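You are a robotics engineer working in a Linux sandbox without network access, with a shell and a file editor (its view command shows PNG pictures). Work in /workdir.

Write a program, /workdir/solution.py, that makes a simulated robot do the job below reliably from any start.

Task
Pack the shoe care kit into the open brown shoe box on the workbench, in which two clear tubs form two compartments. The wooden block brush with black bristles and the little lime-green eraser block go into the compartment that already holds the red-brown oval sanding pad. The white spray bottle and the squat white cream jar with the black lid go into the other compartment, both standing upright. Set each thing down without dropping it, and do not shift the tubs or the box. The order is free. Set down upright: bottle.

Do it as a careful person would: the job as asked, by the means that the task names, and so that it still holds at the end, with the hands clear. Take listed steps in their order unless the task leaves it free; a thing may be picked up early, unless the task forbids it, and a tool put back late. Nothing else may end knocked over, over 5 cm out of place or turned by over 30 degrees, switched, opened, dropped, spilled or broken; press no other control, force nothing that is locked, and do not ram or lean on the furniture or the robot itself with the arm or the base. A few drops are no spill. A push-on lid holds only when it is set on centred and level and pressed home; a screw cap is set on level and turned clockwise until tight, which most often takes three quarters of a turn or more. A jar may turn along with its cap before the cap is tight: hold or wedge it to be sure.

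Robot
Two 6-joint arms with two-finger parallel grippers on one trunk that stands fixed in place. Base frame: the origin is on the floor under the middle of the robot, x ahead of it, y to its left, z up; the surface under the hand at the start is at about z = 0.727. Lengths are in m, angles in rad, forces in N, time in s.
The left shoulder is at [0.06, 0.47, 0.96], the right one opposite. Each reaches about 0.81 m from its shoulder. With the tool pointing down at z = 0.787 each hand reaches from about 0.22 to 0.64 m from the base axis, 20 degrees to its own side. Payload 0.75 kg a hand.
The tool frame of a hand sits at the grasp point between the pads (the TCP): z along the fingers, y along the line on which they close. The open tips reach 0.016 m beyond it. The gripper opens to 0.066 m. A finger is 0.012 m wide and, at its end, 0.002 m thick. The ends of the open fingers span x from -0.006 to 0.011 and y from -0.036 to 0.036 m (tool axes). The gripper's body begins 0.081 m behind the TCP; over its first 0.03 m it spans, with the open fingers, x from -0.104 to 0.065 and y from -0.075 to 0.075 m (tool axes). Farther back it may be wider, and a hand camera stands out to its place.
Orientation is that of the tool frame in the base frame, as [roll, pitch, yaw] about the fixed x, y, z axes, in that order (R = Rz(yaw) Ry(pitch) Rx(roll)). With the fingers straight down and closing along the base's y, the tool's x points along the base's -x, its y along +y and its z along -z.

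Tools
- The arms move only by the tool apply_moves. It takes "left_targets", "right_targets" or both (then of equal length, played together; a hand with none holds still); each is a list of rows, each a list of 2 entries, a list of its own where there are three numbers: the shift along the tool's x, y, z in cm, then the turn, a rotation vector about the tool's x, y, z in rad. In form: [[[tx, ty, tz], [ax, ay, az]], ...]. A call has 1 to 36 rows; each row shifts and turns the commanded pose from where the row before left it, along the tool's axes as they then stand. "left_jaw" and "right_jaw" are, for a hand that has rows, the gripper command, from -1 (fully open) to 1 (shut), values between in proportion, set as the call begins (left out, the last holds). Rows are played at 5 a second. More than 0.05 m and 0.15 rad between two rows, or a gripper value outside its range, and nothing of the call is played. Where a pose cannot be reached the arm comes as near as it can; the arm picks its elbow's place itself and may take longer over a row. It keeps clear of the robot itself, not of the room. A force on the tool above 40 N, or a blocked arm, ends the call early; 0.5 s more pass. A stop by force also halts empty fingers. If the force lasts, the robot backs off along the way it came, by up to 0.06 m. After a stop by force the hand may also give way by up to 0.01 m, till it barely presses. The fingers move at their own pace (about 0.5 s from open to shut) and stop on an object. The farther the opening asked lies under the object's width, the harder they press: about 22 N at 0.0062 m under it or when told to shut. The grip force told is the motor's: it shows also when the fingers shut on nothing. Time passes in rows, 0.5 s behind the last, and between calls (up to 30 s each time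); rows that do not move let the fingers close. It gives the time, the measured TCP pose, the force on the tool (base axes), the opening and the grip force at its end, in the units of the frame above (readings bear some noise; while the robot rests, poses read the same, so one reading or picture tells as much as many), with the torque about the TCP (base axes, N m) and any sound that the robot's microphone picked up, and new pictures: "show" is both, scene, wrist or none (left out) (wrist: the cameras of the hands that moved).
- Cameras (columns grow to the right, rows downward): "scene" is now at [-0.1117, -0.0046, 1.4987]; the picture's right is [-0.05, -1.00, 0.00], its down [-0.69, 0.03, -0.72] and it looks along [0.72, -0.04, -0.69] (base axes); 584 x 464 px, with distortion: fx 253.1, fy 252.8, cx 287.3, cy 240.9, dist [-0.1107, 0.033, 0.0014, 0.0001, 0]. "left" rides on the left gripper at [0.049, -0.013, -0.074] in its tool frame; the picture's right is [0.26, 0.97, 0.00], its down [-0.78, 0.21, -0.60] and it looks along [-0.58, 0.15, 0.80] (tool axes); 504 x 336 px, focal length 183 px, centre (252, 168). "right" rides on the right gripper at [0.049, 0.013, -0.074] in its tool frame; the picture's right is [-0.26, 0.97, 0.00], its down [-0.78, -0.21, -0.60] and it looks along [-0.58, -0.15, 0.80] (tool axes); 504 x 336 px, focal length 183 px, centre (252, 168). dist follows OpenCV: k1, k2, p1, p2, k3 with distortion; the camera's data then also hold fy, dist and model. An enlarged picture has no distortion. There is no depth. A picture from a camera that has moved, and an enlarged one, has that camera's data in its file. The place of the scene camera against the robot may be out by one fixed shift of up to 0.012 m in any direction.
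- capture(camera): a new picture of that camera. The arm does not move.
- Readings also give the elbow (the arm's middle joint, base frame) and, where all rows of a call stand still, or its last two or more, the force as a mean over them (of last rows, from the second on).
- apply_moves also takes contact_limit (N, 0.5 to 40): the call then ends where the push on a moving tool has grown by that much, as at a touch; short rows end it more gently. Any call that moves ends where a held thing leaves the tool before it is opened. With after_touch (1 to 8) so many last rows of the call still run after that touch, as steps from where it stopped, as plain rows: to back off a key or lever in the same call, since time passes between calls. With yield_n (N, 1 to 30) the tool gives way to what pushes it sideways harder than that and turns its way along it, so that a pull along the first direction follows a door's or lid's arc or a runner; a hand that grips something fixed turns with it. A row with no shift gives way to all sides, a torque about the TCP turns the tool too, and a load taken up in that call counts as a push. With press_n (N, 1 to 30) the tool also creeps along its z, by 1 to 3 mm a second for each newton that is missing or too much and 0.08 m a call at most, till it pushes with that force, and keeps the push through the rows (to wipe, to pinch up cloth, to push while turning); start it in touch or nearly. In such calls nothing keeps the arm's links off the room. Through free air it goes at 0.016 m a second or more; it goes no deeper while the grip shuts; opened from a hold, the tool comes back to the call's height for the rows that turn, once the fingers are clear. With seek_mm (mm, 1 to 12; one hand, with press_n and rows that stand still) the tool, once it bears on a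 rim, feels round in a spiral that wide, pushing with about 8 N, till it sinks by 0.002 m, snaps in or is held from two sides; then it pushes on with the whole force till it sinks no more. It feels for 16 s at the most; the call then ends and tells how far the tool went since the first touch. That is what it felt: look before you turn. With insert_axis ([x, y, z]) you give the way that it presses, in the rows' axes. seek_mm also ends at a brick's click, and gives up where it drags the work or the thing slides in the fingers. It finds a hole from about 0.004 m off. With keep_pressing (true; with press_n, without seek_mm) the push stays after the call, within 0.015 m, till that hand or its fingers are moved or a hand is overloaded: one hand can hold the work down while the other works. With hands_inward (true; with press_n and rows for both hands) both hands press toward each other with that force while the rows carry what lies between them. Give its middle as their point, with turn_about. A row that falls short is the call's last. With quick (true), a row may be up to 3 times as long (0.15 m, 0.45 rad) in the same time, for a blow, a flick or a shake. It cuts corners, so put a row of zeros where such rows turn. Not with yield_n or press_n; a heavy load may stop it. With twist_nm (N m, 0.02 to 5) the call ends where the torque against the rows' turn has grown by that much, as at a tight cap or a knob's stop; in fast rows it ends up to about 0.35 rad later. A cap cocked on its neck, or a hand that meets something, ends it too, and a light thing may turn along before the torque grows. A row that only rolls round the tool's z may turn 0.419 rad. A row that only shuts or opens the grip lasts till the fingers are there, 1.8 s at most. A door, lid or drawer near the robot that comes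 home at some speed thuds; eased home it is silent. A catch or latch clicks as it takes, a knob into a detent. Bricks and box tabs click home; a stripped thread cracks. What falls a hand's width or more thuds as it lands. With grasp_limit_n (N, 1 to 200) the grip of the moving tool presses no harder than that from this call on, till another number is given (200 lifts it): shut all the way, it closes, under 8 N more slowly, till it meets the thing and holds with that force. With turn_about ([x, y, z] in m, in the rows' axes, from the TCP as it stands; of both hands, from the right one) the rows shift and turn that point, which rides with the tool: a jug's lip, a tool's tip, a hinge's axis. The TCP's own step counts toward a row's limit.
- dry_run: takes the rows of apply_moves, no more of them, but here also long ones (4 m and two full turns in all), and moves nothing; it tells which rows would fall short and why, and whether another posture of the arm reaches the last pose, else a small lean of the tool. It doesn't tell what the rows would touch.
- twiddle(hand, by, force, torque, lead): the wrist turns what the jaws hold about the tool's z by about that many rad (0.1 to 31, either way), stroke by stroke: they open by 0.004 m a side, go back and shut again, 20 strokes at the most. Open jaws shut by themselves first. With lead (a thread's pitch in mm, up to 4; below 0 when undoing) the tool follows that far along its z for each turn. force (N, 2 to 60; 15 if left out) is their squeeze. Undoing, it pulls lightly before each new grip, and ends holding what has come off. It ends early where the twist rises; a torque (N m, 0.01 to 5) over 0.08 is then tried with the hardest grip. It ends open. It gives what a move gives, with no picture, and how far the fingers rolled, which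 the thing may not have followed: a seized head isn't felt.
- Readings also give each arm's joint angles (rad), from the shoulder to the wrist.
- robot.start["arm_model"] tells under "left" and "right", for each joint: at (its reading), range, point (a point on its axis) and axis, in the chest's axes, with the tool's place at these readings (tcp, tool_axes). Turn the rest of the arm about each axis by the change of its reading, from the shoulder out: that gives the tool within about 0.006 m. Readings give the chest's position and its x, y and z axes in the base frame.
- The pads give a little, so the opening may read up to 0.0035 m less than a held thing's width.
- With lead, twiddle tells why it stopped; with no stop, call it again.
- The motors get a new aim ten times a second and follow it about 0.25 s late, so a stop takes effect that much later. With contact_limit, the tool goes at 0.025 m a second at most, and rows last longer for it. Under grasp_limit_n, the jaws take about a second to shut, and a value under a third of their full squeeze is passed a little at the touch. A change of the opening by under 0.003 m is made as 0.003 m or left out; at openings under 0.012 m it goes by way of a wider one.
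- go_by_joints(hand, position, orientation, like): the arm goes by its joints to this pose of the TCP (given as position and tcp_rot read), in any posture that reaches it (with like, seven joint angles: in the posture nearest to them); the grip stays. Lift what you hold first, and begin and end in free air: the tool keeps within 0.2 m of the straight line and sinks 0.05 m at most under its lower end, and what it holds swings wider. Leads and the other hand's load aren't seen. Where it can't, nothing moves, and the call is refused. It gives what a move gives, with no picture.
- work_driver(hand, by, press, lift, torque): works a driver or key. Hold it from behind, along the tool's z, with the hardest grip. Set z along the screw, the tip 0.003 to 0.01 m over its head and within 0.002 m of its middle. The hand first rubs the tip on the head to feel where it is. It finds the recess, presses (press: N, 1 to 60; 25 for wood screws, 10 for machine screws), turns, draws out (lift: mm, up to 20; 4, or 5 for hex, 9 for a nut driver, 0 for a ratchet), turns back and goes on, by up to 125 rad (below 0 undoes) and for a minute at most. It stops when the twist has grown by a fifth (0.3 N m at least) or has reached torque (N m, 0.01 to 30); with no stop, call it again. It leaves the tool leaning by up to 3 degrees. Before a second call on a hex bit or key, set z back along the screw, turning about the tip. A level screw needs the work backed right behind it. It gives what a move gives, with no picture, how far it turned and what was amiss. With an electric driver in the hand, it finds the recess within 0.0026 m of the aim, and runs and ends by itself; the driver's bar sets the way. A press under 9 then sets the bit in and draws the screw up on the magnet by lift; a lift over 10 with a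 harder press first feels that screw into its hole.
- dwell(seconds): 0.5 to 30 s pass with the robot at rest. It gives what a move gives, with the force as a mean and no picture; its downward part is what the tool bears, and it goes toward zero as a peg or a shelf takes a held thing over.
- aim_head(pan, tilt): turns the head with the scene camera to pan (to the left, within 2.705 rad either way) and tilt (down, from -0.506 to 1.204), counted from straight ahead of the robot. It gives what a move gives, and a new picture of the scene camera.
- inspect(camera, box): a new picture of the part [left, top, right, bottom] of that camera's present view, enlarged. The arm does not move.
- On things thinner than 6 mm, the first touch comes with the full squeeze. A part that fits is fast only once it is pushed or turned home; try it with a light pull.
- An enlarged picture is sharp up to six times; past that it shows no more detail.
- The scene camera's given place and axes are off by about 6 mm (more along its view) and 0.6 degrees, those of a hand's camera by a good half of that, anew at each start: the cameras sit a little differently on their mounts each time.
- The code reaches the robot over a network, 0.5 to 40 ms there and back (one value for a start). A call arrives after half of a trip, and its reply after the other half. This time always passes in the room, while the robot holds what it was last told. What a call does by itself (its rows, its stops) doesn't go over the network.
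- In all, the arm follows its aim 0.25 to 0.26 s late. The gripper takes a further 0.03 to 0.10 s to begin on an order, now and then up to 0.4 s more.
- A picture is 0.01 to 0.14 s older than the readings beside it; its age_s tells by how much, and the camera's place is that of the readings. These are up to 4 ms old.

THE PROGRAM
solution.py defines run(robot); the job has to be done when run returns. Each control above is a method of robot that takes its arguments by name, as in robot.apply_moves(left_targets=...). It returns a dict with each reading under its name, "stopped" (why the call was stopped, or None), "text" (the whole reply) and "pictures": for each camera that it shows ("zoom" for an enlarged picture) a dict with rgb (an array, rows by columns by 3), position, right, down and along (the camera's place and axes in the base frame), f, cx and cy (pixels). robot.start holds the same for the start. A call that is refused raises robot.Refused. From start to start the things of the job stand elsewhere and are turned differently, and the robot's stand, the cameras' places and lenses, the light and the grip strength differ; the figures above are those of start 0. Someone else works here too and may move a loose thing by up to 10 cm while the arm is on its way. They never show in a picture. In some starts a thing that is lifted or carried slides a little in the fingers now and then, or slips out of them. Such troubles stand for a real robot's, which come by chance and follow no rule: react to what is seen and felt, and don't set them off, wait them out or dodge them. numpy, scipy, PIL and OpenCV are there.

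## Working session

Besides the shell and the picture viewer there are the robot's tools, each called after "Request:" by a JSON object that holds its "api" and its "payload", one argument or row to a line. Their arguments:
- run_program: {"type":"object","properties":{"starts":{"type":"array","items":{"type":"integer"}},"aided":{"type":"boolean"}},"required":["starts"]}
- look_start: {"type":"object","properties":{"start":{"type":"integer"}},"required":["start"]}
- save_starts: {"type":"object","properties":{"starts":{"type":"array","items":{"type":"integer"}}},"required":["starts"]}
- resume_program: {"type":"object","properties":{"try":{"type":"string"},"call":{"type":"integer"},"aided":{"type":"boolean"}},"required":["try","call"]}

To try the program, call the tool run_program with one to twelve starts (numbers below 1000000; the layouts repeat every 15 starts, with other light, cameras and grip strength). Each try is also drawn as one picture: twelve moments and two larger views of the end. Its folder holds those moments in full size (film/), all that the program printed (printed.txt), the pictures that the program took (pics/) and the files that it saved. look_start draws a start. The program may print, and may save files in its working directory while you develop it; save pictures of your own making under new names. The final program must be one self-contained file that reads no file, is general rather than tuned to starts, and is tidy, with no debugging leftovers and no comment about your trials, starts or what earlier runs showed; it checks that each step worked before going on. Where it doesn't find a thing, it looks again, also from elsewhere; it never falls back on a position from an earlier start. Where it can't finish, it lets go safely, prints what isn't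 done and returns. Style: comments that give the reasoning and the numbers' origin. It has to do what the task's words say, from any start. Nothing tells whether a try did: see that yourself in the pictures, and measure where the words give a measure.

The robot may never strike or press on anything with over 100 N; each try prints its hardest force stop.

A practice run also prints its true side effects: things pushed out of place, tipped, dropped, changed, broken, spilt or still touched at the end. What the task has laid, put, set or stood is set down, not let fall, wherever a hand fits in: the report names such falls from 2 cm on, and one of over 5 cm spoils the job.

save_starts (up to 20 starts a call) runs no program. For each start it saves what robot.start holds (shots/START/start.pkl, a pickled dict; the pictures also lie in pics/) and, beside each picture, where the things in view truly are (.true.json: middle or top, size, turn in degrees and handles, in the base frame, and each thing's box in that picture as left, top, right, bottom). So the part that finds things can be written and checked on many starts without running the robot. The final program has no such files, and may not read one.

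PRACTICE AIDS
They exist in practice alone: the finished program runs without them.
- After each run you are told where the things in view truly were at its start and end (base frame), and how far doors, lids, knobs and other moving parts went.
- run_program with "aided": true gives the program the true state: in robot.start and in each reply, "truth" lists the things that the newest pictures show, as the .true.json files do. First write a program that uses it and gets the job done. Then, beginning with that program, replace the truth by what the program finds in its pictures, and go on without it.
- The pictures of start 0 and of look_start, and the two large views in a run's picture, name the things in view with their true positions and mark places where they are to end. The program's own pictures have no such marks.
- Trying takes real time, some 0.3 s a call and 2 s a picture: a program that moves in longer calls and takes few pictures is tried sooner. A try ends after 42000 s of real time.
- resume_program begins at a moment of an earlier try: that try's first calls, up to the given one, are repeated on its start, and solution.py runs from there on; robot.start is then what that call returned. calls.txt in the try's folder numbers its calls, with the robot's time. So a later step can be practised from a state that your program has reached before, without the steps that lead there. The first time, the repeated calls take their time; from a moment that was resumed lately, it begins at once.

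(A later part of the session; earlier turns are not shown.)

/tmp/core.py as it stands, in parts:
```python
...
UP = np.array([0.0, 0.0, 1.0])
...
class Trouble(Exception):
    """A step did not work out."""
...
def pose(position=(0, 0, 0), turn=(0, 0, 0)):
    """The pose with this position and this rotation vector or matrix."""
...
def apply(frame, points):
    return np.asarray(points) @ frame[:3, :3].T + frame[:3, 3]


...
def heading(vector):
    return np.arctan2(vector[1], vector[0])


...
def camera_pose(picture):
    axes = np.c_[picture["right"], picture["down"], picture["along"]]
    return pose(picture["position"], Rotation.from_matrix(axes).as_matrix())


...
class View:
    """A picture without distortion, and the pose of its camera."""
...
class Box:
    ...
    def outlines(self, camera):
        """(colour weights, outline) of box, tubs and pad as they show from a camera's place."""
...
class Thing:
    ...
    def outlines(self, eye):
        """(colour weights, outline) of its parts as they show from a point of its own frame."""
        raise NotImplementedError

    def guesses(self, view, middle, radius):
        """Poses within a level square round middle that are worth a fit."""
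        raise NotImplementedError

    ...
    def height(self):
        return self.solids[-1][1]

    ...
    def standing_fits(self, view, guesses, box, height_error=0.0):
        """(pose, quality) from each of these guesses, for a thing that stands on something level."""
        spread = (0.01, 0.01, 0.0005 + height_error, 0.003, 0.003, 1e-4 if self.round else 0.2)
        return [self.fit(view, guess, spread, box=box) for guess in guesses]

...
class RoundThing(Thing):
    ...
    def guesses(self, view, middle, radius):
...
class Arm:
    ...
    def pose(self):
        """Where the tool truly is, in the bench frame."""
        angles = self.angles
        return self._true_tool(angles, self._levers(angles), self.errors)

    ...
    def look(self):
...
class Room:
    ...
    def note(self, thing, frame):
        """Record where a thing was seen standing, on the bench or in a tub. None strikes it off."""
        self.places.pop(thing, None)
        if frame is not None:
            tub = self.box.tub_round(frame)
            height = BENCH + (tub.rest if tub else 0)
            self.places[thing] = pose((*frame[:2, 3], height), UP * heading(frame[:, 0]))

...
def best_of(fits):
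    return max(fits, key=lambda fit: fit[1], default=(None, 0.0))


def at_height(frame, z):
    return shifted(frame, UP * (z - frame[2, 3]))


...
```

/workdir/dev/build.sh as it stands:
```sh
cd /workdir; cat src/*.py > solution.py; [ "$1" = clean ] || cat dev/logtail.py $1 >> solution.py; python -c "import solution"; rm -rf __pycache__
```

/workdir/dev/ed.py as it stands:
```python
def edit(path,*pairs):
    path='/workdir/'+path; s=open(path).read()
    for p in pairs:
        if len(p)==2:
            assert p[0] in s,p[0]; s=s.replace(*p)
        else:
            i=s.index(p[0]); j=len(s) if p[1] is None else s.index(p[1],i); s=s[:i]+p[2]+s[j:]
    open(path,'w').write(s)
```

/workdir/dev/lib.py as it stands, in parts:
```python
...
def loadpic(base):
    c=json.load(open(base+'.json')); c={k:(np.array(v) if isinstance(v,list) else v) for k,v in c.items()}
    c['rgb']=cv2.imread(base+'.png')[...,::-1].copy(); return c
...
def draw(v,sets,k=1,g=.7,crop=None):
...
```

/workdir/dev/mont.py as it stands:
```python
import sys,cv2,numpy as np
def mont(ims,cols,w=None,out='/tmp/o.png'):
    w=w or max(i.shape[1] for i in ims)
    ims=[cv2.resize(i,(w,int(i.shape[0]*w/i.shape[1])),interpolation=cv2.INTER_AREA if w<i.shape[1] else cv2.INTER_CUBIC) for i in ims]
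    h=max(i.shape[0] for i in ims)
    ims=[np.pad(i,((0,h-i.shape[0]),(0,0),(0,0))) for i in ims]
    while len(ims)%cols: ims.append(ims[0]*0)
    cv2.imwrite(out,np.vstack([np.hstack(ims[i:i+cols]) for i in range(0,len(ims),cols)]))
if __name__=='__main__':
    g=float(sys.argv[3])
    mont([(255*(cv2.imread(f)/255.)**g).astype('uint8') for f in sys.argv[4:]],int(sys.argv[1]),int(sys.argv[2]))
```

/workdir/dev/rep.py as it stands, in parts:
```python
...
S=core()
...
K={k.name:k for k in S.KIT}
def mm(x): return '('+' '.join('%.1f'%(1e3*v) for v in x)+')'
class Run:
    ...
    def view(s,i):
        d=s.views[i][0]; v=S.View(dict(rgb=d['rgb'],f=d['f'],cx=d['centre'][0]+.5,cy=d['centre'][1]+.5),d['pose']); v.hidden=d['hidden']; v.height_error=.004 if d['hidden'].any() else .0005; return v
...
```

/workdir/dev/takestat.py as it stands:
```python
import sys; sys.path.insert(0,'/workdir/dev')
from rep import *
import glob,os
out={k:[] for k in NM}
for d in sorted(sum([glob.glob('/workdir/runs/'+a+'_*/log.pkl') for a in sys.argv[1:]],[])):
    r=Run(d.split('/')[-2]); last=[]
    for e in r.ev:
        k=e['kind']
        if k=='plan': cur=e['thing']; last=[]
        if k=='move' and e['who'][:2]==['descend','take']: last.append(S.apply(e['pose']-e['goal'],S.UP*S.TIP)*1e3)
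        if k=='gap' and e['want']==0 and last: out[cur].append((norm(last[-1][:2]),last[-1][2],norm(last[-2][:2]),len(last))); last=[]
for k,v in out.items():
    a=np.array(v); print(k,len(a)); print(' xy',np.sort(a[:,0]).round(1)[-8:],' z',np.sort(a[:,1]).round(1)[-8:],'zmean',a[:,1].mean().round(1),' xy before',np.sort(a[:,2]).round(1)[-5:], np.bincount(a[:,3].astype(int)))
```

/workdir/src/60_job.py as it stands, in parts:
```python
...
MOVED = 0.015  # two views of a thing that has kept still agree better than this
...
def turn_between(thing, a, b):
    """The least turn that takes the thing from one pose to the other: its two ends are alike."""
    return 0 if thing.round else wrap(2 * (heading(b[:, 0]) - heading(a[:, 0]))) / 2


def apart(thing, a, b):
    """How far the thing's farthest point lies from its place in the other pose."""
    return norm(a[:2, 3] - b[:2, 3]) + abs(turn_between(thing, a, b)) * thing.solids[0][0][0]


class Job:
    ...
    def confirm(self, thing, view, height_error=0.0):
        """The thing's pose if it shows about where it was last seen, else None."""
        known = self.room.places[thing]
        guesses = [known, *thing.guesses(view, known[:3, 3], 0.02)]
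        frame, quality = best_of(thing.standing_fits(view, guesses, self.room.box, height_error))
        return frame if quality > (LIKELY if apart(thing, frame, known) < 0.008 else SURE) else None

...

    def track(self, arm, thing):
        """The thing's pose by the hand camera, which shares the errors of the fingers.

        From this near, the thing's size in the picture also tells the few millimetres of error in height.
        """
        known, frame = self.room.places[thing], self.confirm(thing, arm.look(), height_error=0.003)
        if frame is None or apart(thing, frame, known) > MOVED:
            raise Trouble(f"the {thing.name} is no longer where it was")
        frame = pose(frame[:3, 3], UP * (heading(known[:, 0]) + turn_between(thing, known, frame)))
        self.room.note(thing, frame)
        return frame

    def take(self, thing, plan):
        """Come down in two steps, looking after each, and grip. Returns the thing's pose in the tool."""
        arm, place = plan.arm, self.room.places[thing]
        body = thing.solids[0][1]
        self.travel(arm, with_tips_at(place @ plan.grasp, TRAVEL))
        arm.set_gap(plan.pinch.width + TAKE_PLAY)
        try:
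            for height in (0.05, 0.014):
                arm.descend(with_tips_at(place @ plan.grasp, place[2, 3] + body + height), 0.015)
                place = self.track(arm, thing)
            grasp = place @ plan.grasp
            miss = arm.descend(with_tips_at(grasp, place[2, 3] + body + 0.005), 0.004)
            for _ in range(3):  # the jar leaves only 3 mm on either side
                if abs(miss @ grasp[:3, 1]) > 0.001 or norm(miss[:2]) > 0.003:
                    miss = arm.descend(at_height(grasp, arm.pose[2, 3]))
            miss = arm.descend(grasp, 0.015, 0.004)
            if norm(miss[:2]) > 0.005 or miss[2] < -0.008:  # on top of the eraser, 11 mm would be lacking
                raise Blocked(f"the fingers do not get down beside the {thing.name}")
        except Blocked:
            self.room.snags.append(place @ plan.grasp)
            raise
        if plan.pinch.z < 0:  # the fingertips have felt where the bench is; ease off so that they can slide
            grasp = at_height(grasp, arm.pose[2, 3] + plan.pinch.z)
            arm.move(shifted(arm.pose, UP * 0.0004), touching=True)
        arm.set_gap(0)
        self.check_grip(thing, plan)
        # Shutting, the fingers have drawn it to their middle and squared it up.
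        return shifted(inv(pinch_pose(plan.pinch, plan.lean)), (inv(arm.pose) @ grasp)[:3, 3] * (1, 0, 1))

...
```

```bash
cd /workdir && sed -n 1,60p dev/lib.py; sed -n 12,30p dev/rep.py; grep -n "pics" -A12 dev/rep.py | tail -24; ls runs/022_start828740/pics | grep right.png | tr '\n' ' '
```

```text
import numpy as np, cv2, pickle, json, sys
from scipy.spatial.transform import Rotation as Rot
from scipy.optimize import least_squares
np.set_printoptions(precision=4,suppress=True,linewidth=160)
sys.path.insert(0,'/workdir/dev'); sys.path.insert(0,'/workdir')
from mont import mont
def loadpic(base):
    c=json.load(open(base+'.json')); c={k:(np.array(v) if isinstance(v,list) else v) for k,v in c.items()}
    c['rgb']=cv2.imread(base+'.png')[...,::-1].copy(); return c
def camR(c): return np.stack([c['right'],c['down'],c['along']],1)
def proj(c,P,R=None,t=None):
    R=camR(c) if R is None else R; t=c['position'] if t is None else t
    d=(np.atleast_2d(P)-t)@R; x=d[:,0]/d[:,2]; y=d[:,1]/d[:,2]
    if 'dist' in c:
        k=c['dist']; r=x*x+y*y; s=1+k[0]*r+k[1]*r*r; x,y=x*s+2*k[2]*x*y+k[3]*(r+2*x*x),y*s+k[2]*(r+2*y*y)+2*k[3]*x*y
    return np.stack([c['f']*x+c['cx'], c.get('fy',c['f'])*y+c['cy']],1)
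def ray(c,uv,R=None):
    R=camR(c) if R is None else R; uv=np.atleast_2d(uv).astype(float)
    return np.stack([(uv[:,0]-c['cx'])/c['f'],(uv[:,1]-c['cy'])/c.get('fy',c['f']),np.ones(len(uv))],1)@R.T
def gam(im,g=0.7): return (255*(im/255.)**g).astype('uint8')
def grid(im,box,k,step=20,g=0.7):
    l,t,r,b=box; o=cv2.resize(gam(im[t:b,l:r,::-1],g),None,fx=k,fy=k,interpolation=cv2.INTER_CUBIC)
    for x in range((l//step+1)*step,r,step):
        X=int((x-l+.5)*k); cv2.putText(o,str(x),(X-10,10),0,.35,(0,255,255))
        for y in range((t//step+1)*step,b,step): cv2.circle(o,(X,int((y-t+.5)*k)),1,(0,255,255),-1)
    for y in range((t//step+1)*step,b,step): cv2.putText(o,str(y),(0,int((y-t+.5)*k)+3),0,.35,(0,255,255))
    return o
import types,glob
def core():
    m=types.ModuleType('core'); sys.modules['core']=m
    src=''.join(open(f).read() for f in sorted(glob.glob('/workdir/src/*.py'))); open('/tmp/core.py','w').write(src)
    exec(compile(src,'/tmp/core.py','exec'),m.__dict__); return m
def loadviews(S,run):
    o=pickle.load(open(f'/workdir/runs/{run}/out.pkl','rb')); V=[]
    for n,d in o['views']:
        v=S.View(dict(rgb=d['rgb'],f=d['f'],cx=d['centre'][0]+.5,cy=d['centre'][1]+.5),d['pose']); v.hidden=d['hidden']; v.other=d.get('other'); V.append((n,v))
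    return o,V
def draw(v,sets,k=1,g=.7,crop=None):
    im=gam(np.uint8(v.rgb[...,::-1]),g).copy()
    cs=cv2.findContours(v.hidden,cv2.RETR_LIST,cv2.CHAIN_APPROX_NONE)[0]; cv2.drawContours(im,cs,-1,(160,90,0),1)
    im=cv2.resize(im,None,fx=k,fy=k,interpolation=cv2.INTER_CUBIC)
    for P,col in zip(sets,[(0,0,255),(0,255,0),(255,0,255),(255,255,0),(0,255,255)]*5):
        for u in _proj(v,np.asarray(P).reshape(-1,3)):
            if abs(u).max()<5000: cv2.circle(im,(int((u[0]+.5)*k),int((u[1]+.5)*k)),1,col,-1)
    if crop is not None:
        u=(_proj(v,np.asarray(crop[0]))*k).astype(int); h=crop[1]
        im=np.pad(im,((2*h,2*h),(2*h,2*h),(0,0))); u=np.clip(u,-h,np.array(im.shape[1::-1])-3*h); im=im[u[1]+h:u[1]+3*h,u[0]+h:u[0]+3*h]
    return im

def _proj(v,P):
    T=np.linalg.inv(v.pose); return v.pixels(P@T[:3,:3].T+T[:3,3])
        b=next(e for e in s.ev if e['kind']=='box'); s.box=S.Box.__new__(S.Box); s.box.pose=b['pose']; s.box.tubs=dict(zip((S.PAD_TUB,S.FREE_TUB),b['tubs']))
        t=b['truth'].get('brown shoe box'); s.W=b['pose']@S.pose(-np.array([*t['centre'][:2],S.BENCH])) if t else None
    def view(s,i):
        d=s.views[i][0]; v=S.View(dict(rgb=d['rgb'],f=d['f'],cx=d['centre'][0]+.5,cy=d['centre'][1]+.5),d['pose']); v.hidden=d['hidden']; v.height_error=.004 if d['hidden'].any() else .0005; return v
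    def truth(s,i,th):
        _,T,fresh=s.views[i]
        if NM[th] not in fresh: return None
        t=T[NM[th]]; return S.apply(s.W,t['centre']),t['yaw']+np.degrees(S.heading(s.W[:,0])),t['tilt']
    def err(s,e):
        t=s.truth(e['view'],e['thing']); f=e['frame']
        if f is None: return 'None'
        if t is None: return 'at '+mm(f[:3,3])
        return 'err '+mm(S.apply(f,S.UP*MID[e['thing']])-t[0])+('' if K[e['thing']].round else ' yaw %.1f'%((np.degrees(S.heading(f[:,0]))-t[1]+90)%180-90))+(' tilt %.0f/%s'%(np.degrees(np.arccos(min(1,f[2,2]))),t[2]) if t[2] or f[2,2]<.9995 else '')
    def line(s,e):
        k=e['kind']; w='<'.join(e['who'][:2])
        if k=='fit': return f"fit {e['thing']} v{e['view']} q{e['q']:.2f} {s.err(e)} {w}"
        if k=='inhand':
            d=e['held']@inv(e['nominal']); return f"inhand {e['thing']} v{e['view']} q{e['q']:.2f} {s.err(e)} slide {mm(S.apply(d,[0,0,.01])-[0,0,.01])} {np.degrees(S.turn_of(d)).round(1)}"
        if k=='move': return f"move {e['arm'][0]} z{e['goal'][2,3]:.3f} miss {mm((e['pose']-e['goal'])[:3,3])} {np.degrees(norm(S.turn_of(inv(e['goal'])@e['pose']))):.1f} lag {((e['cmd']-e['angles'])*1e3).round().astype(int)} {w}"
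54:    if kinds=='pics':
55-        ims=[]
56-        for i in map(int,sys.argv[3:]):
57-            es=[e for e in r.ev if e.get('view')==i]; ims.append(r.pic(es[min(1,len(es)-1)]))
58-        mont(ims,min(len(ims),2 if len(ims)<5 else 3),700 if len(ims)<5 else 504); sys.exit()
59-    a,b=map(int,sys.argv[3:5]) if len(sys.argv)>3 else (0,1e9); last=None
60-    for e in r.ev:
61-        if a<=e['n']<=b and (kinds=='all' or (e['kind'] in kinds.lstrip('-').split(','))!=kinds.startswith('-')):
62-            if e['kind']=='move':
63-                w=[x for x in e['who'] if x!='descend'][0]
64-                if w in('park','calibrate'): continue
65-                if w!=last: print('\n' if last else '',e['n'],' ',w,sep='',end=': ')
66-                print('%d[%d %d %d]'%(e['goal'][2,3]*1e3,*((e['pose']-e['goal'])[:3,3]*1e3).round()),end=' '); last=w; continue
000_right.png 028_right.png 031_right.png 033_right.png 035_right.png 038_right.png 040_right.png 112_right.png 117_right.png 121_right.png 131_right.png 133_right.png 140_right.png 149_right.png 161_right.png 168_right.png 174_right.png 177_right.png 187_right.png 189_right.png 196_right.png 203_right.png 212_right.png 
```

```bash
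cd /workdir && cat > dev/hstat.py <<'E'
import sys; sys.path.insert(0,'/workdir/dev')
from rep import *
import glob,os
rows=[]
for d in sorted(sum([glob.glob('/workdir/runs/'+a+'_*/log.pkl') for a in sys.argv[1:]],[])):
    r=Run(d.split('/')[-2]); fits=[]; cur=None; last=None
    for e in r.ev:
        k=e['kind']
        if k=='plan': cur=e['thing']; fits=[]; last=None
        if cur!='eraser': continue
        if k=='fit' and 'track' in e['who']: fits.append(e)
        if k=='move' and e['who'][:2]==['descend','take']: last=S.apply(e['pose']-e['goal'],S.UP*S.TIP)[2]
        if k=='gap' and e['want']==0 and last is not None and len(fits)==2:
            z1,z2=[f['frame'][2,3]-S.BENCH for f in fits]; rows.append((z1,z2,z2+last-.002,fits[0]['q']/1e3,fits[1]['q']/1e3)); last=None
a=np.array(rows)*1e3
print(a.round(1).T[:3])
for n,est in dict(nominal=0*a[:,0],first=a[:,0],second=a[:,1],mean=a[:,:2].mean(1),shrunk=.75*a[:,:2].mean(1)).items(): e=a[:,2]-est; print(n,e.mean().round(2),e.std().round(2),e.min().round(1),e.max().round(1))
r=Run('022_start828740'); ims=[]
for i,n0,n1 in((37,'117_right','116_right'),(38,'121_right','120_right')):
    v=r.view(i); p0=loadpic('runs/022_start828740/pics/'+n0); p1=loadpic('runs/021_start828740/pics/'+n1)
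    w=S.View(p1,v.pose@inv(S.camera_pose(p0))@S.camera_pose(p1)); w.hidden=v.hidden
    e=[e for e in r.ev if e['kind']=='fit' and e['view']==i][0]; kn=S.at_height(e['frame'],S.BENCH); th=K['eraser']
    for u in v,w:
        fs=th.standing_fits(u,[kn,*th.guesses(u,kn[:3,3],.02)],r.box,.003); print([(mm(f[:3,3]),round(np.degrees(S.heading(f[:,0]))%180,1),round(q,2)) for f,q in fs])
        f=S.best_of(fs)[0]; ims.append(draw(u,[S.apply(f,th.outlines(S.apply(inv(f),u.pose[:3,3]))[0][1][:,0])],6,1,(f[:3,3]+S.UP*.005,200)))
cv2.imwrite('/tmp/o.png',np.hstack([i[80:320] for i in ims]))
E
python dev/hstat.py 015 016 017 018 019 020 022
```

```text
[[ 3.7  3.5  2.2  1.8  0.9  3.2  1.8  2.2 -2.6  1.1  2.   3.3  1.1  0.8  2.1  2.5  4.2  2.7  2.6  1.6  2.4  2.4  1.7  1.5  1.3  1.6  1.6  3.8  2.4  1.9  2.2
   3.5  2.3  1. ]
 [ 3.1  2.7  2.  -0.2 -1.2  3.   1.   0.7  1.8  1.3 -0.6  2.6  1.2 -1.4  1.2  1.5  4.5  2.3  1.   0.6 -0.   2.2  1.5 -0.1 -0.2  1.3  1.8  1.9  2.  -0.4  2.
   2.5  2.   0.3]
 [ 3.7  2.4  2.3  1.1  0.3  4.6  1.   2.2  6.2  2.4  1.5  3.   1.  -0.   1.6  2.4  4.6  3.   2.5  3.5  3.5  1.2  1.1  0.8  0.9  0.9  1.6  2.4  3.7  1.8  4.
   2.9  2.4  0.6]]
nominal 2.27 1.38 -0.0 6.2
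first 0.2 1.7 -1.4 8.7
second 0.98 1.14 -1.0 4.4
mean 0.59 1.31 -1.1 6.6
shrunk 1.01 1.25 -0.5 6.5
[('(290.4 -95.3 728.0)', np.float64(173.3), np.float64(0.7)), ('(290.4 -95.3 727.9)', np.float64(173.3), np.float64(0.7))]
[('(290.6 -95.2 728.0)', np.float64(173.3), np.float64(0.68)), ('(290.5 -95.2 728.0)', np.float64(173.4), np.float64(0.68))]
[('(290.1 -95.0 727.2)', np.float64(172.0), np.float64(0.6)), ('(290.0 -95.1 727.3)', np.float64(171.8), np.float64(0.61))]
[('(292.8 -91.9 721.0)', np.float64(174.0), np.float64(0.67)), ('(292.9 -91.7 720.8)', np.float64(174.3), np.float64(0.67))]
```

View /tmp/o.png

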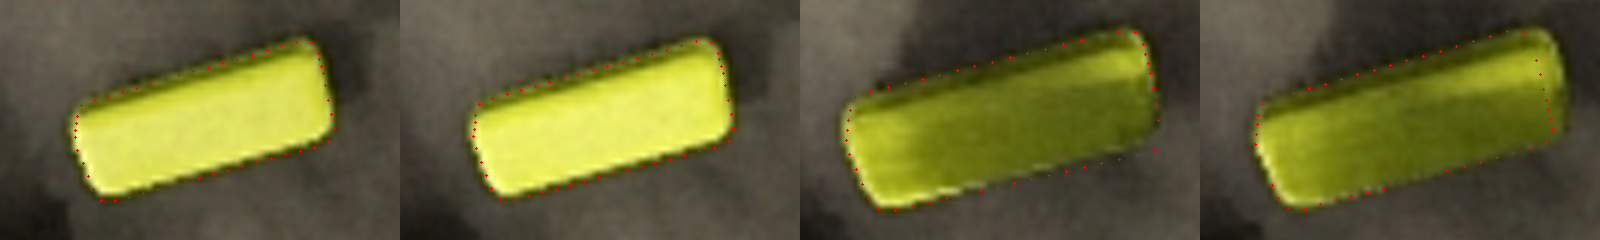

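```bash
cd /workdir && PYTHONPATH=dev python -B - <<'E'
from ed import edit
edit('src/60_job.py',
('''    def track(self, arm, thing):''','''    def take(self''','''    def track(self, arm, thing, levels):
        """The thing's pose by the hand camera, which shares the errors of the fingers.

        From this near, its size in the picture also tells the few millimetres of error in height.
        A shadow can spoil that, so the height is added to those in levels, and their median counts.
        """
        view, known = arm.look(), self.room.places[thing]
        frame = self.confirm(thing, view, height_error=0.003)
        if frame is None or apart(thing, frame, known) > MOVED:
            raise Trouble(f"the {thing.name} is no longer where it was")
        levels.append(frame[2, 3])
        sight = apply(frame, UP * thing.height * 0.7) - view.pose[:3, 3]
        position = frame[:3, 3] + sight * (np.median(levels) - frame[2, 3]) / sight[2]
        frame = pose(position, UP * (heading(known[:, 0]) + turn_between(thing, known, frame)))
        self.room.note(thing, frame)
        return frame

'''),
('''        body = thing.solids[0][1]
''','''        body, levels = thing.solids[0][1], [place[2, 3]]
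'''),
('self.track(arm, thing)','self.track(arm, thing, levels)'),
('''miss[2] < -0.008:  # on top of the eraser, 11 mm would be lacking''','''miss[2] < -0.009:  # on top of the eraser, 11 mm would be lacking'''))
E
bash dev/build.sh
```

```text
(no output)
```

Request:
{"api": "run_program", "payload": {
  "starts": [35,42,43,44,38,40],
  "aided": true
}}

```text
start 35: the program ran to its end; ended at 342 s after 222 calls; force stops 0; side effects: none; picture: runs/026_start35/film.png
truly, at the start (base frame, m): brown shoe cream jar middle [0.45, 0.19, 0.748], turned -90.0 degrees; suds box top [0.5, 0.02, 0.735], turned -90.0 degrees; black bristle brush middle [0.263, -0.328, 0.744], turned 73.0 degrees; rinse box top [0.5, -0.12, 0.735], turned -90.0 degrees; lime eraser block middle [0.291, -0.098, 0.731], turned 173.0 degrees; shoe cleaner bottle middle [0.329, 0.135, 0.796], turned -168.0 degrees; shoe cleaner spray button middle [0.329, 0.135, 0.886], slid to -0.0 (shut 0.0, open 0.006); shoe cleaner spray top middle [0.329, 0.135, 0.863], turned -168.0 degrees; cream jar lid middle [0.45, 0.19, 0.766], turned -90.0 degrees; soapy water box middle [0.5, 0.02, 0.76], turned -90.0 degrees; rinse water box middle [0.5, -0.12, 0.762], turned -90.0 degrees; oval sanding pad middle [0.5, -0.12, 0.737], turned -90.0 degrees; brown shoe box middle [0.5, -0.05, 0.78], turned -90.0 degrees; black trainer middle [0.533, -0.5, 0.779], turned 90.0 degrees; brown shoe box lid middle [0.34, -0.58, 0.742], turned -90.0 degrees; black trainer middle [0.638, -0.487, 0.779], turned 91.0 degrees
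truly, at the end (base frame, m): brown shoe cream jar middle [0.532, 0.013, 0.756], turned -79.0 degrees; suds box top [0.501, 0.019, 0.735], turned -90.0 degrees; black bristle brush middle [0.509, -0.128, 0.756], turned 0.0 degrees; rinse box top [0.501, -0.12, 0.735], turned -90.0 degrees; lime eraser block middle [0.506, -0.096, 0.744], turned 180.0 degrees; shoe cleaner bottle middle [0.47, 0.031, 0.804], turned -157.0 degrees; brown shoe box lid middle [0.34, -0.58, 0.742], turned -90.0 degrees; black trainer middle [0.533, -0.5, 0.779], turned 90.0 degrees
truly, parts that move: shoe cleaner spray button slides from 0 (shut) to 6 (open) mm: -0 at the start, -0 to -0 on the way, -0 at the end; sneaker tongue turns from 0 (shut) to 115 (open) degrees: 6 at the start, 6 to 6 on the way, 6 at the end
robot time 342 s, 222 calls, cpu 49 s

start 42: the program ran to its end; ended at 366 s after 229 calls; force stops 0; side effects: none; picture: runs/026_start42/film.png
truly, at the start (base frame, m): brown shoe cream jar middle [0.45, 0.24, 0.748], turned -90.0 degrees; suds box top [0.5, 0.07, 0.735], turned -90.0 degrees; black bristle brush middle [0.272, -0.26, 0.744], turned 141.0 degrees; rinse box top [0.5, -0.07, 0.735], turned -90.0 degrees; lime eraser block middle [0.283, -0.141, 0.731], turned -128.0 degrees; shoe cleaner bottle middle [0.369, 0.212, 0.796], turned 46.0 degrees; shoe cleaner spray button middle [0.369, 0.212, 0.886], slid to -0.0 (shut 0.0, open 0.006); shoe cleaner spray top middle [0.369, 0.212, 0.863], turned 46.0 degrees; cream jar lid middle [0.45, 0.24, 0.766], turned -90.0 degrees; soapy water box middle [0.5, 0.07, 0.76], turned -90.0 degrees; brown shoe box middle [0.5, 0.0, 0.78], turned -90.0 degrees; rinse water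 box middle [0.5, -0.07, 0.762], turned -90.0 degrees; oval sanding pad middle [0.5, -0.07, 0.737], turned -90.0 degrees
truly, at the end (base frame, m): brown shoe cream jar middle [0.531, 0.063, 0.756], turned -30.0 degrees; suds box top [0.501, 0.069, 0.735], turned -90.0 degrees; black bristle brush middle [0.503, -0.078, 0.756], turned 0.0 degrees; rinse box top [0.5, -0.07, 0.735], turned -90.0 degrees; lime eraser block middle [0.506, -0.048, 0.744], turned -180.0 degrees; shoe cleaner bottle middle [0.467, 0.072, 0.804], turned 96.0 degrees; brown shoe box lid middle [0.34, -0.53, 0.742], turned -90.0 degrees; black trainer middle [0.533, -0.45, 0.779], turned 90.0 degrees
truly, parts that move: shoe cleaner spray button slides from 0 (shut) to 6 (open) mm: -0 at the start, -0 to -0 on the way, -0 at the end; sneaker tongue turns from 0 (shut) to 115 (open) degrees: 6 at the start, 6 to 6 on the way, 6 at the end
robot time 366 s, 229 calls, cpu 45 s

start 43: the program ran to its end; ended at 370 s after 233 calls; force stops 0; side effects: none; picture: runs/026_start43/film.png
truly, at the start (base frame, m): brown shoe cream jar middle [0.45, 0.24, 0.748], turned -90.0 degrees; suds box top [0.5, 0.07, 0.735], turned -90.0 degrees; black bristle brush middle [0.322, -0.263, 0.744], turned 116.0 degrees; rinse box top [0.5, -0.07, 0.735], turned -90.0 degrees; lime eraser block middle [0.336, -0.079, 0.731], turned -106.0 degrees; shoe cleaner bottle middle [0.355, 0.244, 0.796], turned 38.0 degrees; shoe cleaner spray button middle [0.355, 0.244, 0.886], slid to -0.0 (shut 0.0, open 0.006); shoe cleaner spray top middle [0.355, 0.244, 0.863], turned 38.0 degrees; rinse water box middle [0.5, -0.07, 0.762], turned -90.0 degrees; brown shoe box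 middle [0.5, 0.0, 0.78], turned -90.0 degrees; oval sanding pad middle [0.5, -0.07, 0.737], turned -90.0 degrees; cream jar lid middle [0.45, 0.24, 0.766], turned -90.0 degrees; soapy water box middle [0.5, 0.07, 0.76], turned -90.0 degrees
truly, at the end (base frame, m): brown shoe cream jar middle [0.53, 0.071, 0.756], turned -10.0 degrees; suds box top [0.5, 0.07, 0.735], turned -90.0 degrees; black bristle brush middle [0.509, -0.081, 0.756], turned -7.0 degrees; rinse box top [0.5, -0.07, 0.735], turned -90.0 degrees; lime eraser block middle [0.501, -0.05, 0.744], turned -1.0 degrees; shoe cleaner bottle middle [0.467, 0.059, 0.804], turned 68.0 degrees; brown shoe box lid middle [0.34, -0.53, 0.742], turned -90.0 degrees; black trainer middle [0.533, -0.45, 0.779], turned 90.0 degrees; sponge middle [0.535, -0.705, 0.743]
truly, parts that move: shoe cleaner spray button slides from 0 (shut) to 6 (open) mm: -0 at the start, -0 to -0 on the way, -0 at the end; sneaker tongue turns from 0 (shut) to 115 (open) degrees: 6 at the start, 6 to 6 on the way, 6 at the end
robot time 370 s, 233 calls, cpu 45 s

start 44: the program ran to its end; ended at 350 s after 224 calls; force stops 0; side effects: none; picture: runs/026_start44/film.png
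truly, at the start (base frame, m): brown shoe cream jar middle [0.45, 0.24, 0.748], turned -90.0 degrees; suds box top [0.5, 0.07, 0.735], turned -90.0 degrees; black bristle brush middle [0.535, -0.22, 0.744], turned -163.0 degrees; rinse box top [0.5, -0.07, 0.735], turned -90.0 degrees; lime eraser block middle [0.302, -0.119, 0.731], turned -44.0 degrees; shoe cleaner bottle middle [0.363, 0.232, 0.796], turned 4.0 degrees; shoe cleaner spray button middle [0.363, 0.232, 0.886], slid to -0.0 (shut 0.0, open 0.006); shoe cleaner spray top middle [0.363, 0.232, 0.863], turned 4.0 degrees; cream jar lid middle [0.45, 0.24, 0.766], turned -90.0 degrees; rinse water box middle [0.5, -0.07, 0.762], turned -90.0 degrees; oval sanding pad middle [0.5, -0.07, 0.737], turned -90.0 degrees; soapy water box middle [0.5, 0.07, 0.76], turned -90.0 degrees; brown shoe box middle [0.5, 0.0, 0.78], turned -90.0 degrees; black trainer middle [0.533, -0.45, 0.779], turned 90.0 degrees; brown shoe box lid middle [0.34, -0.53, 0.742], turned -90.0 degrees; black trainer middle [0.638, -0.437, 0.779], turned 91.0 degrees
truly, at the end (base frame, m): brown shoe cream jar middle [0.531, 0.065, 0.756], turned -11.0 degrees; suds box top [0.5, 0.07, 0.735], turned -90.0 degrees; black bristle brush middle [0.509, -0.081, 0.756], turned 174.0 degrees; rinse box top [0.5, -0.07, 0.735], turned -90.0 degrees; lime eraser block middle [0.505, -0.046, 0.744], turned 0.0 degrees; shoe cleaner bottle middle [0.466, 0.073, 0.804], turned 54.0 degrees; brown shoe box lid middle [0.34, -0.53, 0.742], turned -90.0 degrees; black trainer middle [0.533, -0.45, 0.779], turned 90.0 degrees; sponge middle [0.535, -0.705, 0.743]
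truly, parts that move: shoe cleaner spray button slides from 0 (shut) to 6 (open) mm: -0 at the start, -0 to -0 on the way, -0 at the end; sneaker tongue turns from 0 (shut) to 115 (open) degrees: 6 at the start, 6 to 6 on the way, 6 at the end
robot time 350 s, 224 calls, cpu 45 s

start 38: the program ran to its end; ended at 370 s after 236 calls; force stops 0; side effects: none; picture: runs/026_start38/film.png
truly, at the start (base frame, m): brown shoe cream jar middle [0.45, 0.24, 0.748], turned -90.0 degrees; suds box top [0.5, 0.07, 0.735], turned -90.0 degrees; black bristle brush middle [0.517, -0.231, 0.744], turned -46.0 degrees; rinse box top [0.5, -0.07, 0.735], turned -90.0 degrees; lime eraser block middle [0.309, 0.022, 0.731], turned -6.0 degrees; shoe cleaner bottle middle [0.354, 0.236, 0.796], turned 104.0 degrees; shoe cleaner spray button middle [0.354, 0.236, 0.886], slid to -0.0 (shut 0.0, open 0.006); shoe cleaner spray top middle [0.354, 0.236, 0.863], turned 104.0 degrees; cream jar lid middle [0.45, 0.24, 0.766], turned -90.0 degrees; soapy water box middle [0.5, 0.07, 0.76], turned -90.0 degrees; rinse water box middle [0.5, -0.07, 0.762], turned -90.0 degrees; oval sanding pad middle [0.5, -0.07, 0.737], turned -90.0 degrees; brown shoe box middle [0.5, 0.0, 0.78], turned -90.0 degrees
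truly, at the end (base frame, m): brown shoe cream jar middle [0.532, 0.067, 0.756], turned 0.0 degrees; suds box top [0.501, 0.069, 0.735], turned -90.0 degrees; black bristle brush middle [0.511, -0.08, 0.756], turned 174.0 degrees; rinse box top [0.501, -0.069, 0.735], turned -90.0 degrees; lime eraser block middle [0.507, -0.048, 0.744], turned -1.0 degrees; shoe cleaner bottle middle [0.467, 0.066, 0.804], turned 134.0 degrees; brown shoe box lid middle [0.34, -0.53, 0.742], turned -90.0 degrees; black trainer middle [0.533, -0.45, 0.779], turned 90.0 degrees; sponge middle [0.535, -0.705, 0.743]
truly, parts that move: shoe cleaner spray button slides from 0 (shut) to 6 (open) mm: -0 at the start, -0 to -0 on the way, -0 at the end; sneaker tongue turns from 0 (shut) to 115 (open) degrees: 6 at the start, 6 to 6 on the way, 6 at the end
robot time 370 s, 236 calls, cpu 47 s

start 40: the program ran to its end; ended at 359 s after 228 calls; force stops 0; side effects: none; picture: runs/026_start40/film.png
truly, at the start (base frame, m): brown shoe cream jar middle [0.45, 0.29, 0.748], turned -90.0 degrees; suds box top [0.5, 0.12, 0.735], turned -90.0 degrees; black bristle brush middle [0.4, -0.243, 0.744], turned 51.0 degrees; rinse box top [0.5, -0.02, 0.735], turned -90.0 degrees; lime eraser block middle [0.307, -0.078, 0.731], turned -46.0 degrees; shoe cleaner bottle middle [0.342, 0.267, 0.796], turned 149.0 degrees; shoe cleaner spray button middle [0.342, 0.267, 0.886], slid to -0.0 (shut 0.0, open 0.006); shoe cleaner spray top middle [0.342, 0.267, 0.863], turned 149.0 degrees; cream jar lid middle [0.45, 0.29, 0.766], turned -90.0 degrees; rinse water box middle [0.5, -0.02, 0.762], turned -90.0 degrees; oval sanding pad middle [0.5, -0.02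, 0.737], turned -90.0 degrees; brown shoe box middle [0.5, 0.05, 0.78], turned -90.0 degrees; soapy water box middle [0.5, 0.12, 0.76], turned -90.0 degrees; sneaker tongue middle [0.758, 0.118, 0.837], turned to 6.0 degrees (shut 0.0, open 115.0); black trainer middle [0.533, -0.4, 0.779], turned 90.0 degrees
truly, at the end (base frame, m): brown shoe cream jar middle [0.529, 0.117, 0.756], turned -41.0 degrees; suds box top [0.5, 0.12, 0.735], turned -90.0 degrees; black bristle brush middle [0.493, -0.022, 0.756], turned -11.0 degrees; rinse box top [0.501, -0.02, 0.735], turned -90.0 degrees; lime eraser block middle [0.521, 0.005, 0.744], turned 0.0 degrees; shoe cleaner bottle middle [0.468, 0.132, 0.804], turned 159.0 degrees; brown shoe box lid middle [0.34, -0.48, 0.742], turned -90.0 degrees; black trainer middle [0.533, -0.4, 0.779], turned 90.0 degrees; sponge middle [0.535, -0.655, 0.743]
truly, parts that move: shoe cleaner spray button slides from 0 (shut) to 6 (open) mm: -0 at the start, -0 to -0 on the way, -0 at the end; sneaker tongue turns from 0 (shut) to 115 (open) degrees: 6 at the start, 6 to 6 on the way, 6 at the end
robot time 359 s, 228 calls, cpu 41 s
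```

```bash
cd /workdir && python dev/summ.py 026; python dev/takestat.py 026; python dev/lowstat.py 026 | grep -v '^ [-0-9]'; bash dev/build.sh clean; awk 'length>110' solution.py; sed -n '/^class Job/,$p' solution.py | sed -n '/def approach/,$p'
```

```text
== 026_start35
39 fit brush v16 q0.41 err (132.6 777.4 0.0) yaw -34.2 seek_by_head<survey
153 inhand brush v53 q0.77 err (-3.0 0.1 4.1) yaw 0.0 tilt 6/0 slide (0.2 0.3 1.3) [0.4 0.1 0.2]
== 026_start38
cal left q0.63 [ 0.7  0.8 -0.4 -2.5  3.2 -0.7] [-16   2  14   4  -4   0   4  -2   3   7  -3  15  -3   1]
cal right q0.63 [ 0.8  0.5 -0.5 -3.3  0.5 -3.9] [-6 -4  4 -7 -6 -1  3 -1 -4  9  2  3  3  0]
121 inhand eraser v44 q0.45 err (-4.7 2.5 0.7) yaw 0.3 tilt 3/3 slide (4.7 1.5 4.6) [-0.6 -0.   0.9]
182 release brush high 0.002
211 inhand spray bottle v65 q0.74 err (-1.3 -1.4 0.5) tilt 1/1 slide (-1.0 -0.2 3.7) [0.3 0.7 0. ]
== 026_start40
159 inhand brush v54 q0.78 err (0.2 1.8 0.9) yaw -0.3 tilt 1/1 slide (-2.7 0.2 1.4) [ 0.   0.2 -0.1]
== 026_start42
cal left q0.68 [ 0.7  0.5 -0.6 -2.3 -1.   3. ] [-12  -5   6   3   2  -5  -3  10   6   9  -2  -1   1  -2]
126 release eraser high 0.004
== 026_start43
cal left q0.62 [-0.7 -0.2 -0.2  3.9  0.6  7.5] [ 2  3  2  3  2  3  1  0  1  7  2 -5  9  1]
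cal right q0.66 [ 0.6  0.2  0.3 -0.3 -1.9 -4.5] [ -6   4   2  -3   0  -8  -6   8  -4   8   1 -10   0   4]
== 026_start44
cream jar 6
 xy [0.8 1.  1.1 1.1 1.5 2. ]  z [-0.9 -0.9 -0.5 -0.1  0.9  1. ] zmean -0.1  xy before [1.1 1.1 1.6 2.1 3.1] [0 0 0 0 0 0 0 0 0 6]
spray bottle 6
 xy [0.5 0.5 0.9 0.9 1.2 1.4]  z [-0.8 -0.7 -0.5 -0.4  0.4  0.6] zmean -0.2  xy before [0.2 0.4 0.5 0.7 0.9] [0 0 0 0 0 0 0 0 0 6]
brush 6
 xy [0.6 0.7 0.8 1.7 1.8 3. ]  z [-0.3 -0.   0.2  0.4  0.4  1.9] zmean 0.4  xy before [0.4 0.5 0.7 0.7 0.7] [0 0 0 0 0 0 0 0 1 3 0 2]
eraser 6
 xy [0.4 0.8 1.  1.2 2.3 2.7]  z [0.7 1.9 2.4 3.  3.9 4.4] zmean 2.7  xy before [0.5 0.7 1.1 1.9 2. ] [0 0 0 0 0 0 0 0 3 2 1]
      miss x y | fall | moved on release x y | tub on lowering | tub on release
cream jar 6 
 mean [ 2.7  0.2 -0.3  0.2 -0.2  0.  -0.2  0.2  0. ] 
 max  [3.8 1.7 1.  1.  1.  0.  1.  1.  0. ] 
spray bottle 6 
 mean [ 1.9 -0.3  0.   0.8  0.   0.3 -0.3  0.   0. ] 
 max  [2.8 1.8 0.  1.  0.  1.  1.  0.  0. ] 
brush 6 
 mean [ 2.9  0.2  0.3  0.2 -1.2  0.2  0.   0.   0. ] 
 max  [4.1 1.1 2.  1.  2.  1.  0.  0.  0. ] 
eraser 6 
 mean [ 3.9 -1.6  0.8  0.7  0.5  0.3  0.2  0.   0. ] 
 max  [5.2 2.2 4.  4.  3.  1.  1.  0.  0. ] 
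    def approach(self, thing):
        """Plan, and bring the open hand high over the thing. Plan anew if anything has been moved."""
        room = self.room
        for _ in range(4):
            plan, before = choose(room, self.arms, thing), dict(room.places)
            self.park(self.arms[plan.arm is self.arms[0]])
            self.travel(plan.arm, with_tips_at(room.places[thing] @ plan.grasp @ pose((0.05, 0, 0)), TRAVEL))
            view = plan.arm.look()
            if not self.follow(thing, view):
                raise Trouble(f"the {thing.name} is no longer where it was")
            for other in room.things_in(None):  # the hand's outermost parts stay within 0.25 m
                place = before[other][:3, 3]
                if other is not thing and norm(place - before[thing][:3, 3]) < 0.25 and view.sees(place):
                    self.follow(other, view)
            if all(room.places[other] is frame for other, frame in before.items()):
                return plan
        raise Trouble(f"the {thing.name} does not keep still")

    def track(self, arm, thing, levels):
        """The thing's pose by the hand camera, which shares the errors of the fingers.

        From this near, its size in the picture also tells the few millimetres of error in height.
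        A shadow can spoil that, so the height is added to those in levels, and their median counts.
        """
        view, known = arm.look(), self.room.places[thing]
        frame = self.confirm(thing, view, height_error=0.003)
        if frame is None or apart(thing, frame, known) > MOVED:
            raise Trouble(f"the {thing.name} is no longer where it was")
        levels.append(frame[2, 3])
        sight = apply(frame, UP * thing.height * 0.7) - view.pose[:3, 3]
        position = frame[:3, 3] + sight * (np.median(levels) - frame[2, 3]) / sight[2]
        frame = pose(position, UP * (heading(known[:, 0]) + turn_between(thing, known, frame)))
        self.room.note(thing, frame)
        return frame

    def take(self, thing, plan):
        """Come down in two steps, looking after each, and grip. Returns the thing's pose in the tool."""
        arm, place = plan.arm, self.room.places[thing]
        body, levels = thing.solids[0][1], [place[2, 3]]
        self.travel(arm, with_tips_at(place @ plan.grasp, TRAVEL))
        arm.set_gap(plan.pinch.width + TAKE_PLAY)
        try:
            for height in (0.05, 0.014):
                arm.descend(with_tips_at(place @ plan.grasp, place[2, 3] + body + height), 0.015)
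                place = self.track(arm, thing, levels)
            grasp = place @ plan.grasp
            miss = arm.descend(with_tips_at(grasp, place[2, 3] + body + 0.005), 0.004)
            for _ in range(3):  # the jar leaves only 3 mm on either side
                if abs(miss @ grasp[:3, 1]) > 0.001 or norm(miss[:2]) > 0.003:
                    miss = arm.descend(at_height(grasp, arm.pose[2, 3]))
            miss = arm.descend(grasp, 0.015, 0.004)
            if norm(miss[:2]) > 0.005 or miss[2] < -0.009:  # on top of the eraser, 11 mm would be lacking
                raise Blocked(f"the fingers do not get down beside the {thing.name}")
        except Blocked:
            self.room.snags.append(place @ plan.grasp)
            raise
        if plan.pinch.z < 0:  # the fingertips have felt where the bench is; ease off so that they can slide
            grasp = at_height(grasp, arm.pose[2, 3] + plan.pinch.z)
            arm.move(shifted(arm.pose, UP * 0.0004), touching=True)
        arm.set_gap(0)
        self.check_grip(thing, plan)
        # Shutting, the fingers have drawn it to their middle and squared it up.
        return shifted(inv(pinch_pose(plan.pinch, plan.lean)), (inv(arm.pose) @ grasp)[:3, 3] * (1, 0, 1))

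    @staticmethod
    def check_grip(thing, plan):
        gap = plan.arm.gap
        if not -0.006 < gap - plan.pinch.width < 0.003:  # the pads give by up to 3.5 mm
            raise Trouble(f"the fingers are {gap * 1000:.0f} mm apart, which does not suit the {thing.name}")

    def in_hand(self, thing, plan, held):
        """The thing's pose in the tool as the hand camera shows it: it may slide or tip in the grip."""
        self.check_grip(thing, plan)
        view, tool = plan.arm.look(), plan.arm.pose
        tips = tool @ pose(UP * 0.01)
        spread = (0.004, 0.001, thing.slide, 0.02, thing.sway, 0.02)
        tries = grid((-1, 0, 1), (-1, 0, 1), (-1, 0, 1))
        slips = [pose((thing.slide * x, 0, thing.slide * z), (0, thing.sway * y, 0)) for x, z, y in tries]
        fits = [thing.fit(view, tips @ slip @ inv(tips) @ tool @ held, spread, about=tips) for slip in slips]
        frame, quality = fits[np.argmax([quality for _, quality in fits] - 0.02 * abs(tries).sum(1))]
        return inv(tool) @ frame if quality > LIKELY else held

    # --- setting down

    @staticmethod
    def lower(arm, goal):
        """Go straight down until the tool stays behind its aim: the thing then bears on the floor."""
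        arm.descend(shifted(goal, UP * 0.007), 0.02, 0.008)
        for depth in np.arange(-0.003, 0.02, 0.003):
            aim = shifted(goal, -UP * depth)
            arm.move(aim, stride=0.003, touching=True)
            # Pressing harder would drag the light tub along; it is done only if the floor comes too soon.
            if arm.miss(aim)[2] < (-0.0035 if arm.miss(goal)[2] > -0.004 else -0.007):
                break

    @staticmethod
    def let_go(arm, pinch):
        """Stop pressing, open only as far as the tub allows, and rise straight up."""
        start = arm.pose
        with suppress(Blocked):
            for rise in np.arange(0, 0.009, 0.0015):
                arm.move(shifted(start, UP * rise), touching=True)
                # Fingertips that reach down to the floor must lift off it, or they drag the tub as they open.
                if pinch.z > 0 or arm.miss(start)[2] < -0.0008:
                    break
        arm.set_gap(max(arm.gap, pinch.width) + RELEASE_PLAY)
        start = arm.pose
        arm.move(shifted(start, UP * 0.025), stride=0.005, touching=True)
        arm.move(shifted(start, UP * 0.055), stride=0.008)
        arm.move(with_tips_at(start, TRAVEL), stride=0.015)
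        arm.set_gap(OPEN)

    def carry(self, thing, plan, held):
        """Bring the thing to 35 mm over its place. Returns the tool's last goal and the thing's place."""
        arm, room = plan.arm, self.room
        # What is taller than the box, and cannot be seen just now, might be anywhere on the way.
        tall = [other for other in room.unpacked if other is not thing and other.height > BOX_HEIGHT]
        unseen = [other.height for other in tall if other in room.missing
                  or not self.follow(other, self.close_view(other, room.places[other]))]
        lowest = arm.pose[2, 3] + max(unseen, default=0) + 0.02
        # Lift a little at first, so that a poor grip shows while the thing cannot fall far.
        arm.move(shifted(arm.pose, UP * 0.02), stride=0.006, touching=True)
        held = self.in_hand(thing, plan, held)
        over = shifted(final_pose(room, thing, plan, held), UP * (BOX_HEIGHT + 0.005))
        self.travel(arm, over, thing, held, lowest)
        held = self.in_hand(thing, plan, held)
        goal = final_pose(room, thing, plan, held)
        place = goal @ held
        if not self.box_in_place():
            raise Trouble("the box has been moved")
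        arm.descend(shifted(goal, UP * 0.035), 0.06, 0.04, 0.02)
        slid = goal @ self.in_hand(thing, plan, held) - place
        return shifted(goal, -slid[:3, 3]), place

    def put_back(self, thing, arm, held, origin):
        """Set down what is still in the grip: where it came from or, failing that, straight below."""
        arm.set_gap(0)  # time for empty fingers to meet
        with suppress(Trouble):
            if arm.gap > EMPTY and norm((arm.pose - origin)[:2, 3]) > 0.015:
                self.travel(arm, shifted(origin, UP * 0.05), thing, held)
        with suppress(Trouble):  # then it bears on something already
            if arm.gap > EMPTY:
                self.lower(arm, at_height(arm.pose, origin[2, 3]))

    def pack(self, thing):
        """One try at putting a thing into its tub. However it ends, the hand is then empty and clear."""
        room = self.room
        if thing in room.missing:
            raise Trouble(f"the {thing.name} is not to be seen")
        plan = self.approach(thing)
        arm, origin = plan.arm, None
        try:
            held = self.take(thing, plan)
            origin = arm.pose
            goal, place = self.carry(thing, plan, held)
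            self.lower(arm, goal)
        except Exception:
            if origin is not None:
                self.put_back(thing, arm, held, origin)
            raise
        finally:
            self.let_go(arm, plan.pinch)
        room.note(thing, place)
        self.inspect_tub(arm, thing.tub, room.things_in(thing.tub))
        if thing in room.unpacked:
            raise Trouble(f"the {thing.name} cannot be seen standing in its tub")

    def run(self):
        room, tries = self.room, dict.fromkeys(KIT, 0)
        while thing := next((thing for thing in room.unpacked if tries[thing] < TRIES), None):
            tries[thing] += 1
            try:
                for arm in self.arms:
                    self.park(arm)
                self.survey()
                if thing in room.unpacked:
                    self.pack(thing)
            except (Trouble, ValueError, cv2.error) as trouble:  # the last two: a fit with nothing in view
                print(f"Packing the {thing.name}: {trouble}.")
        for arm in self.arms:
            with suppress(Trouble):
                self.park(arm)
        for thing in room.unpacked:
            print(f"Not done: the {thing.name} is not in its compartment.")


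def run(robot):
    Job(robot).run()
```

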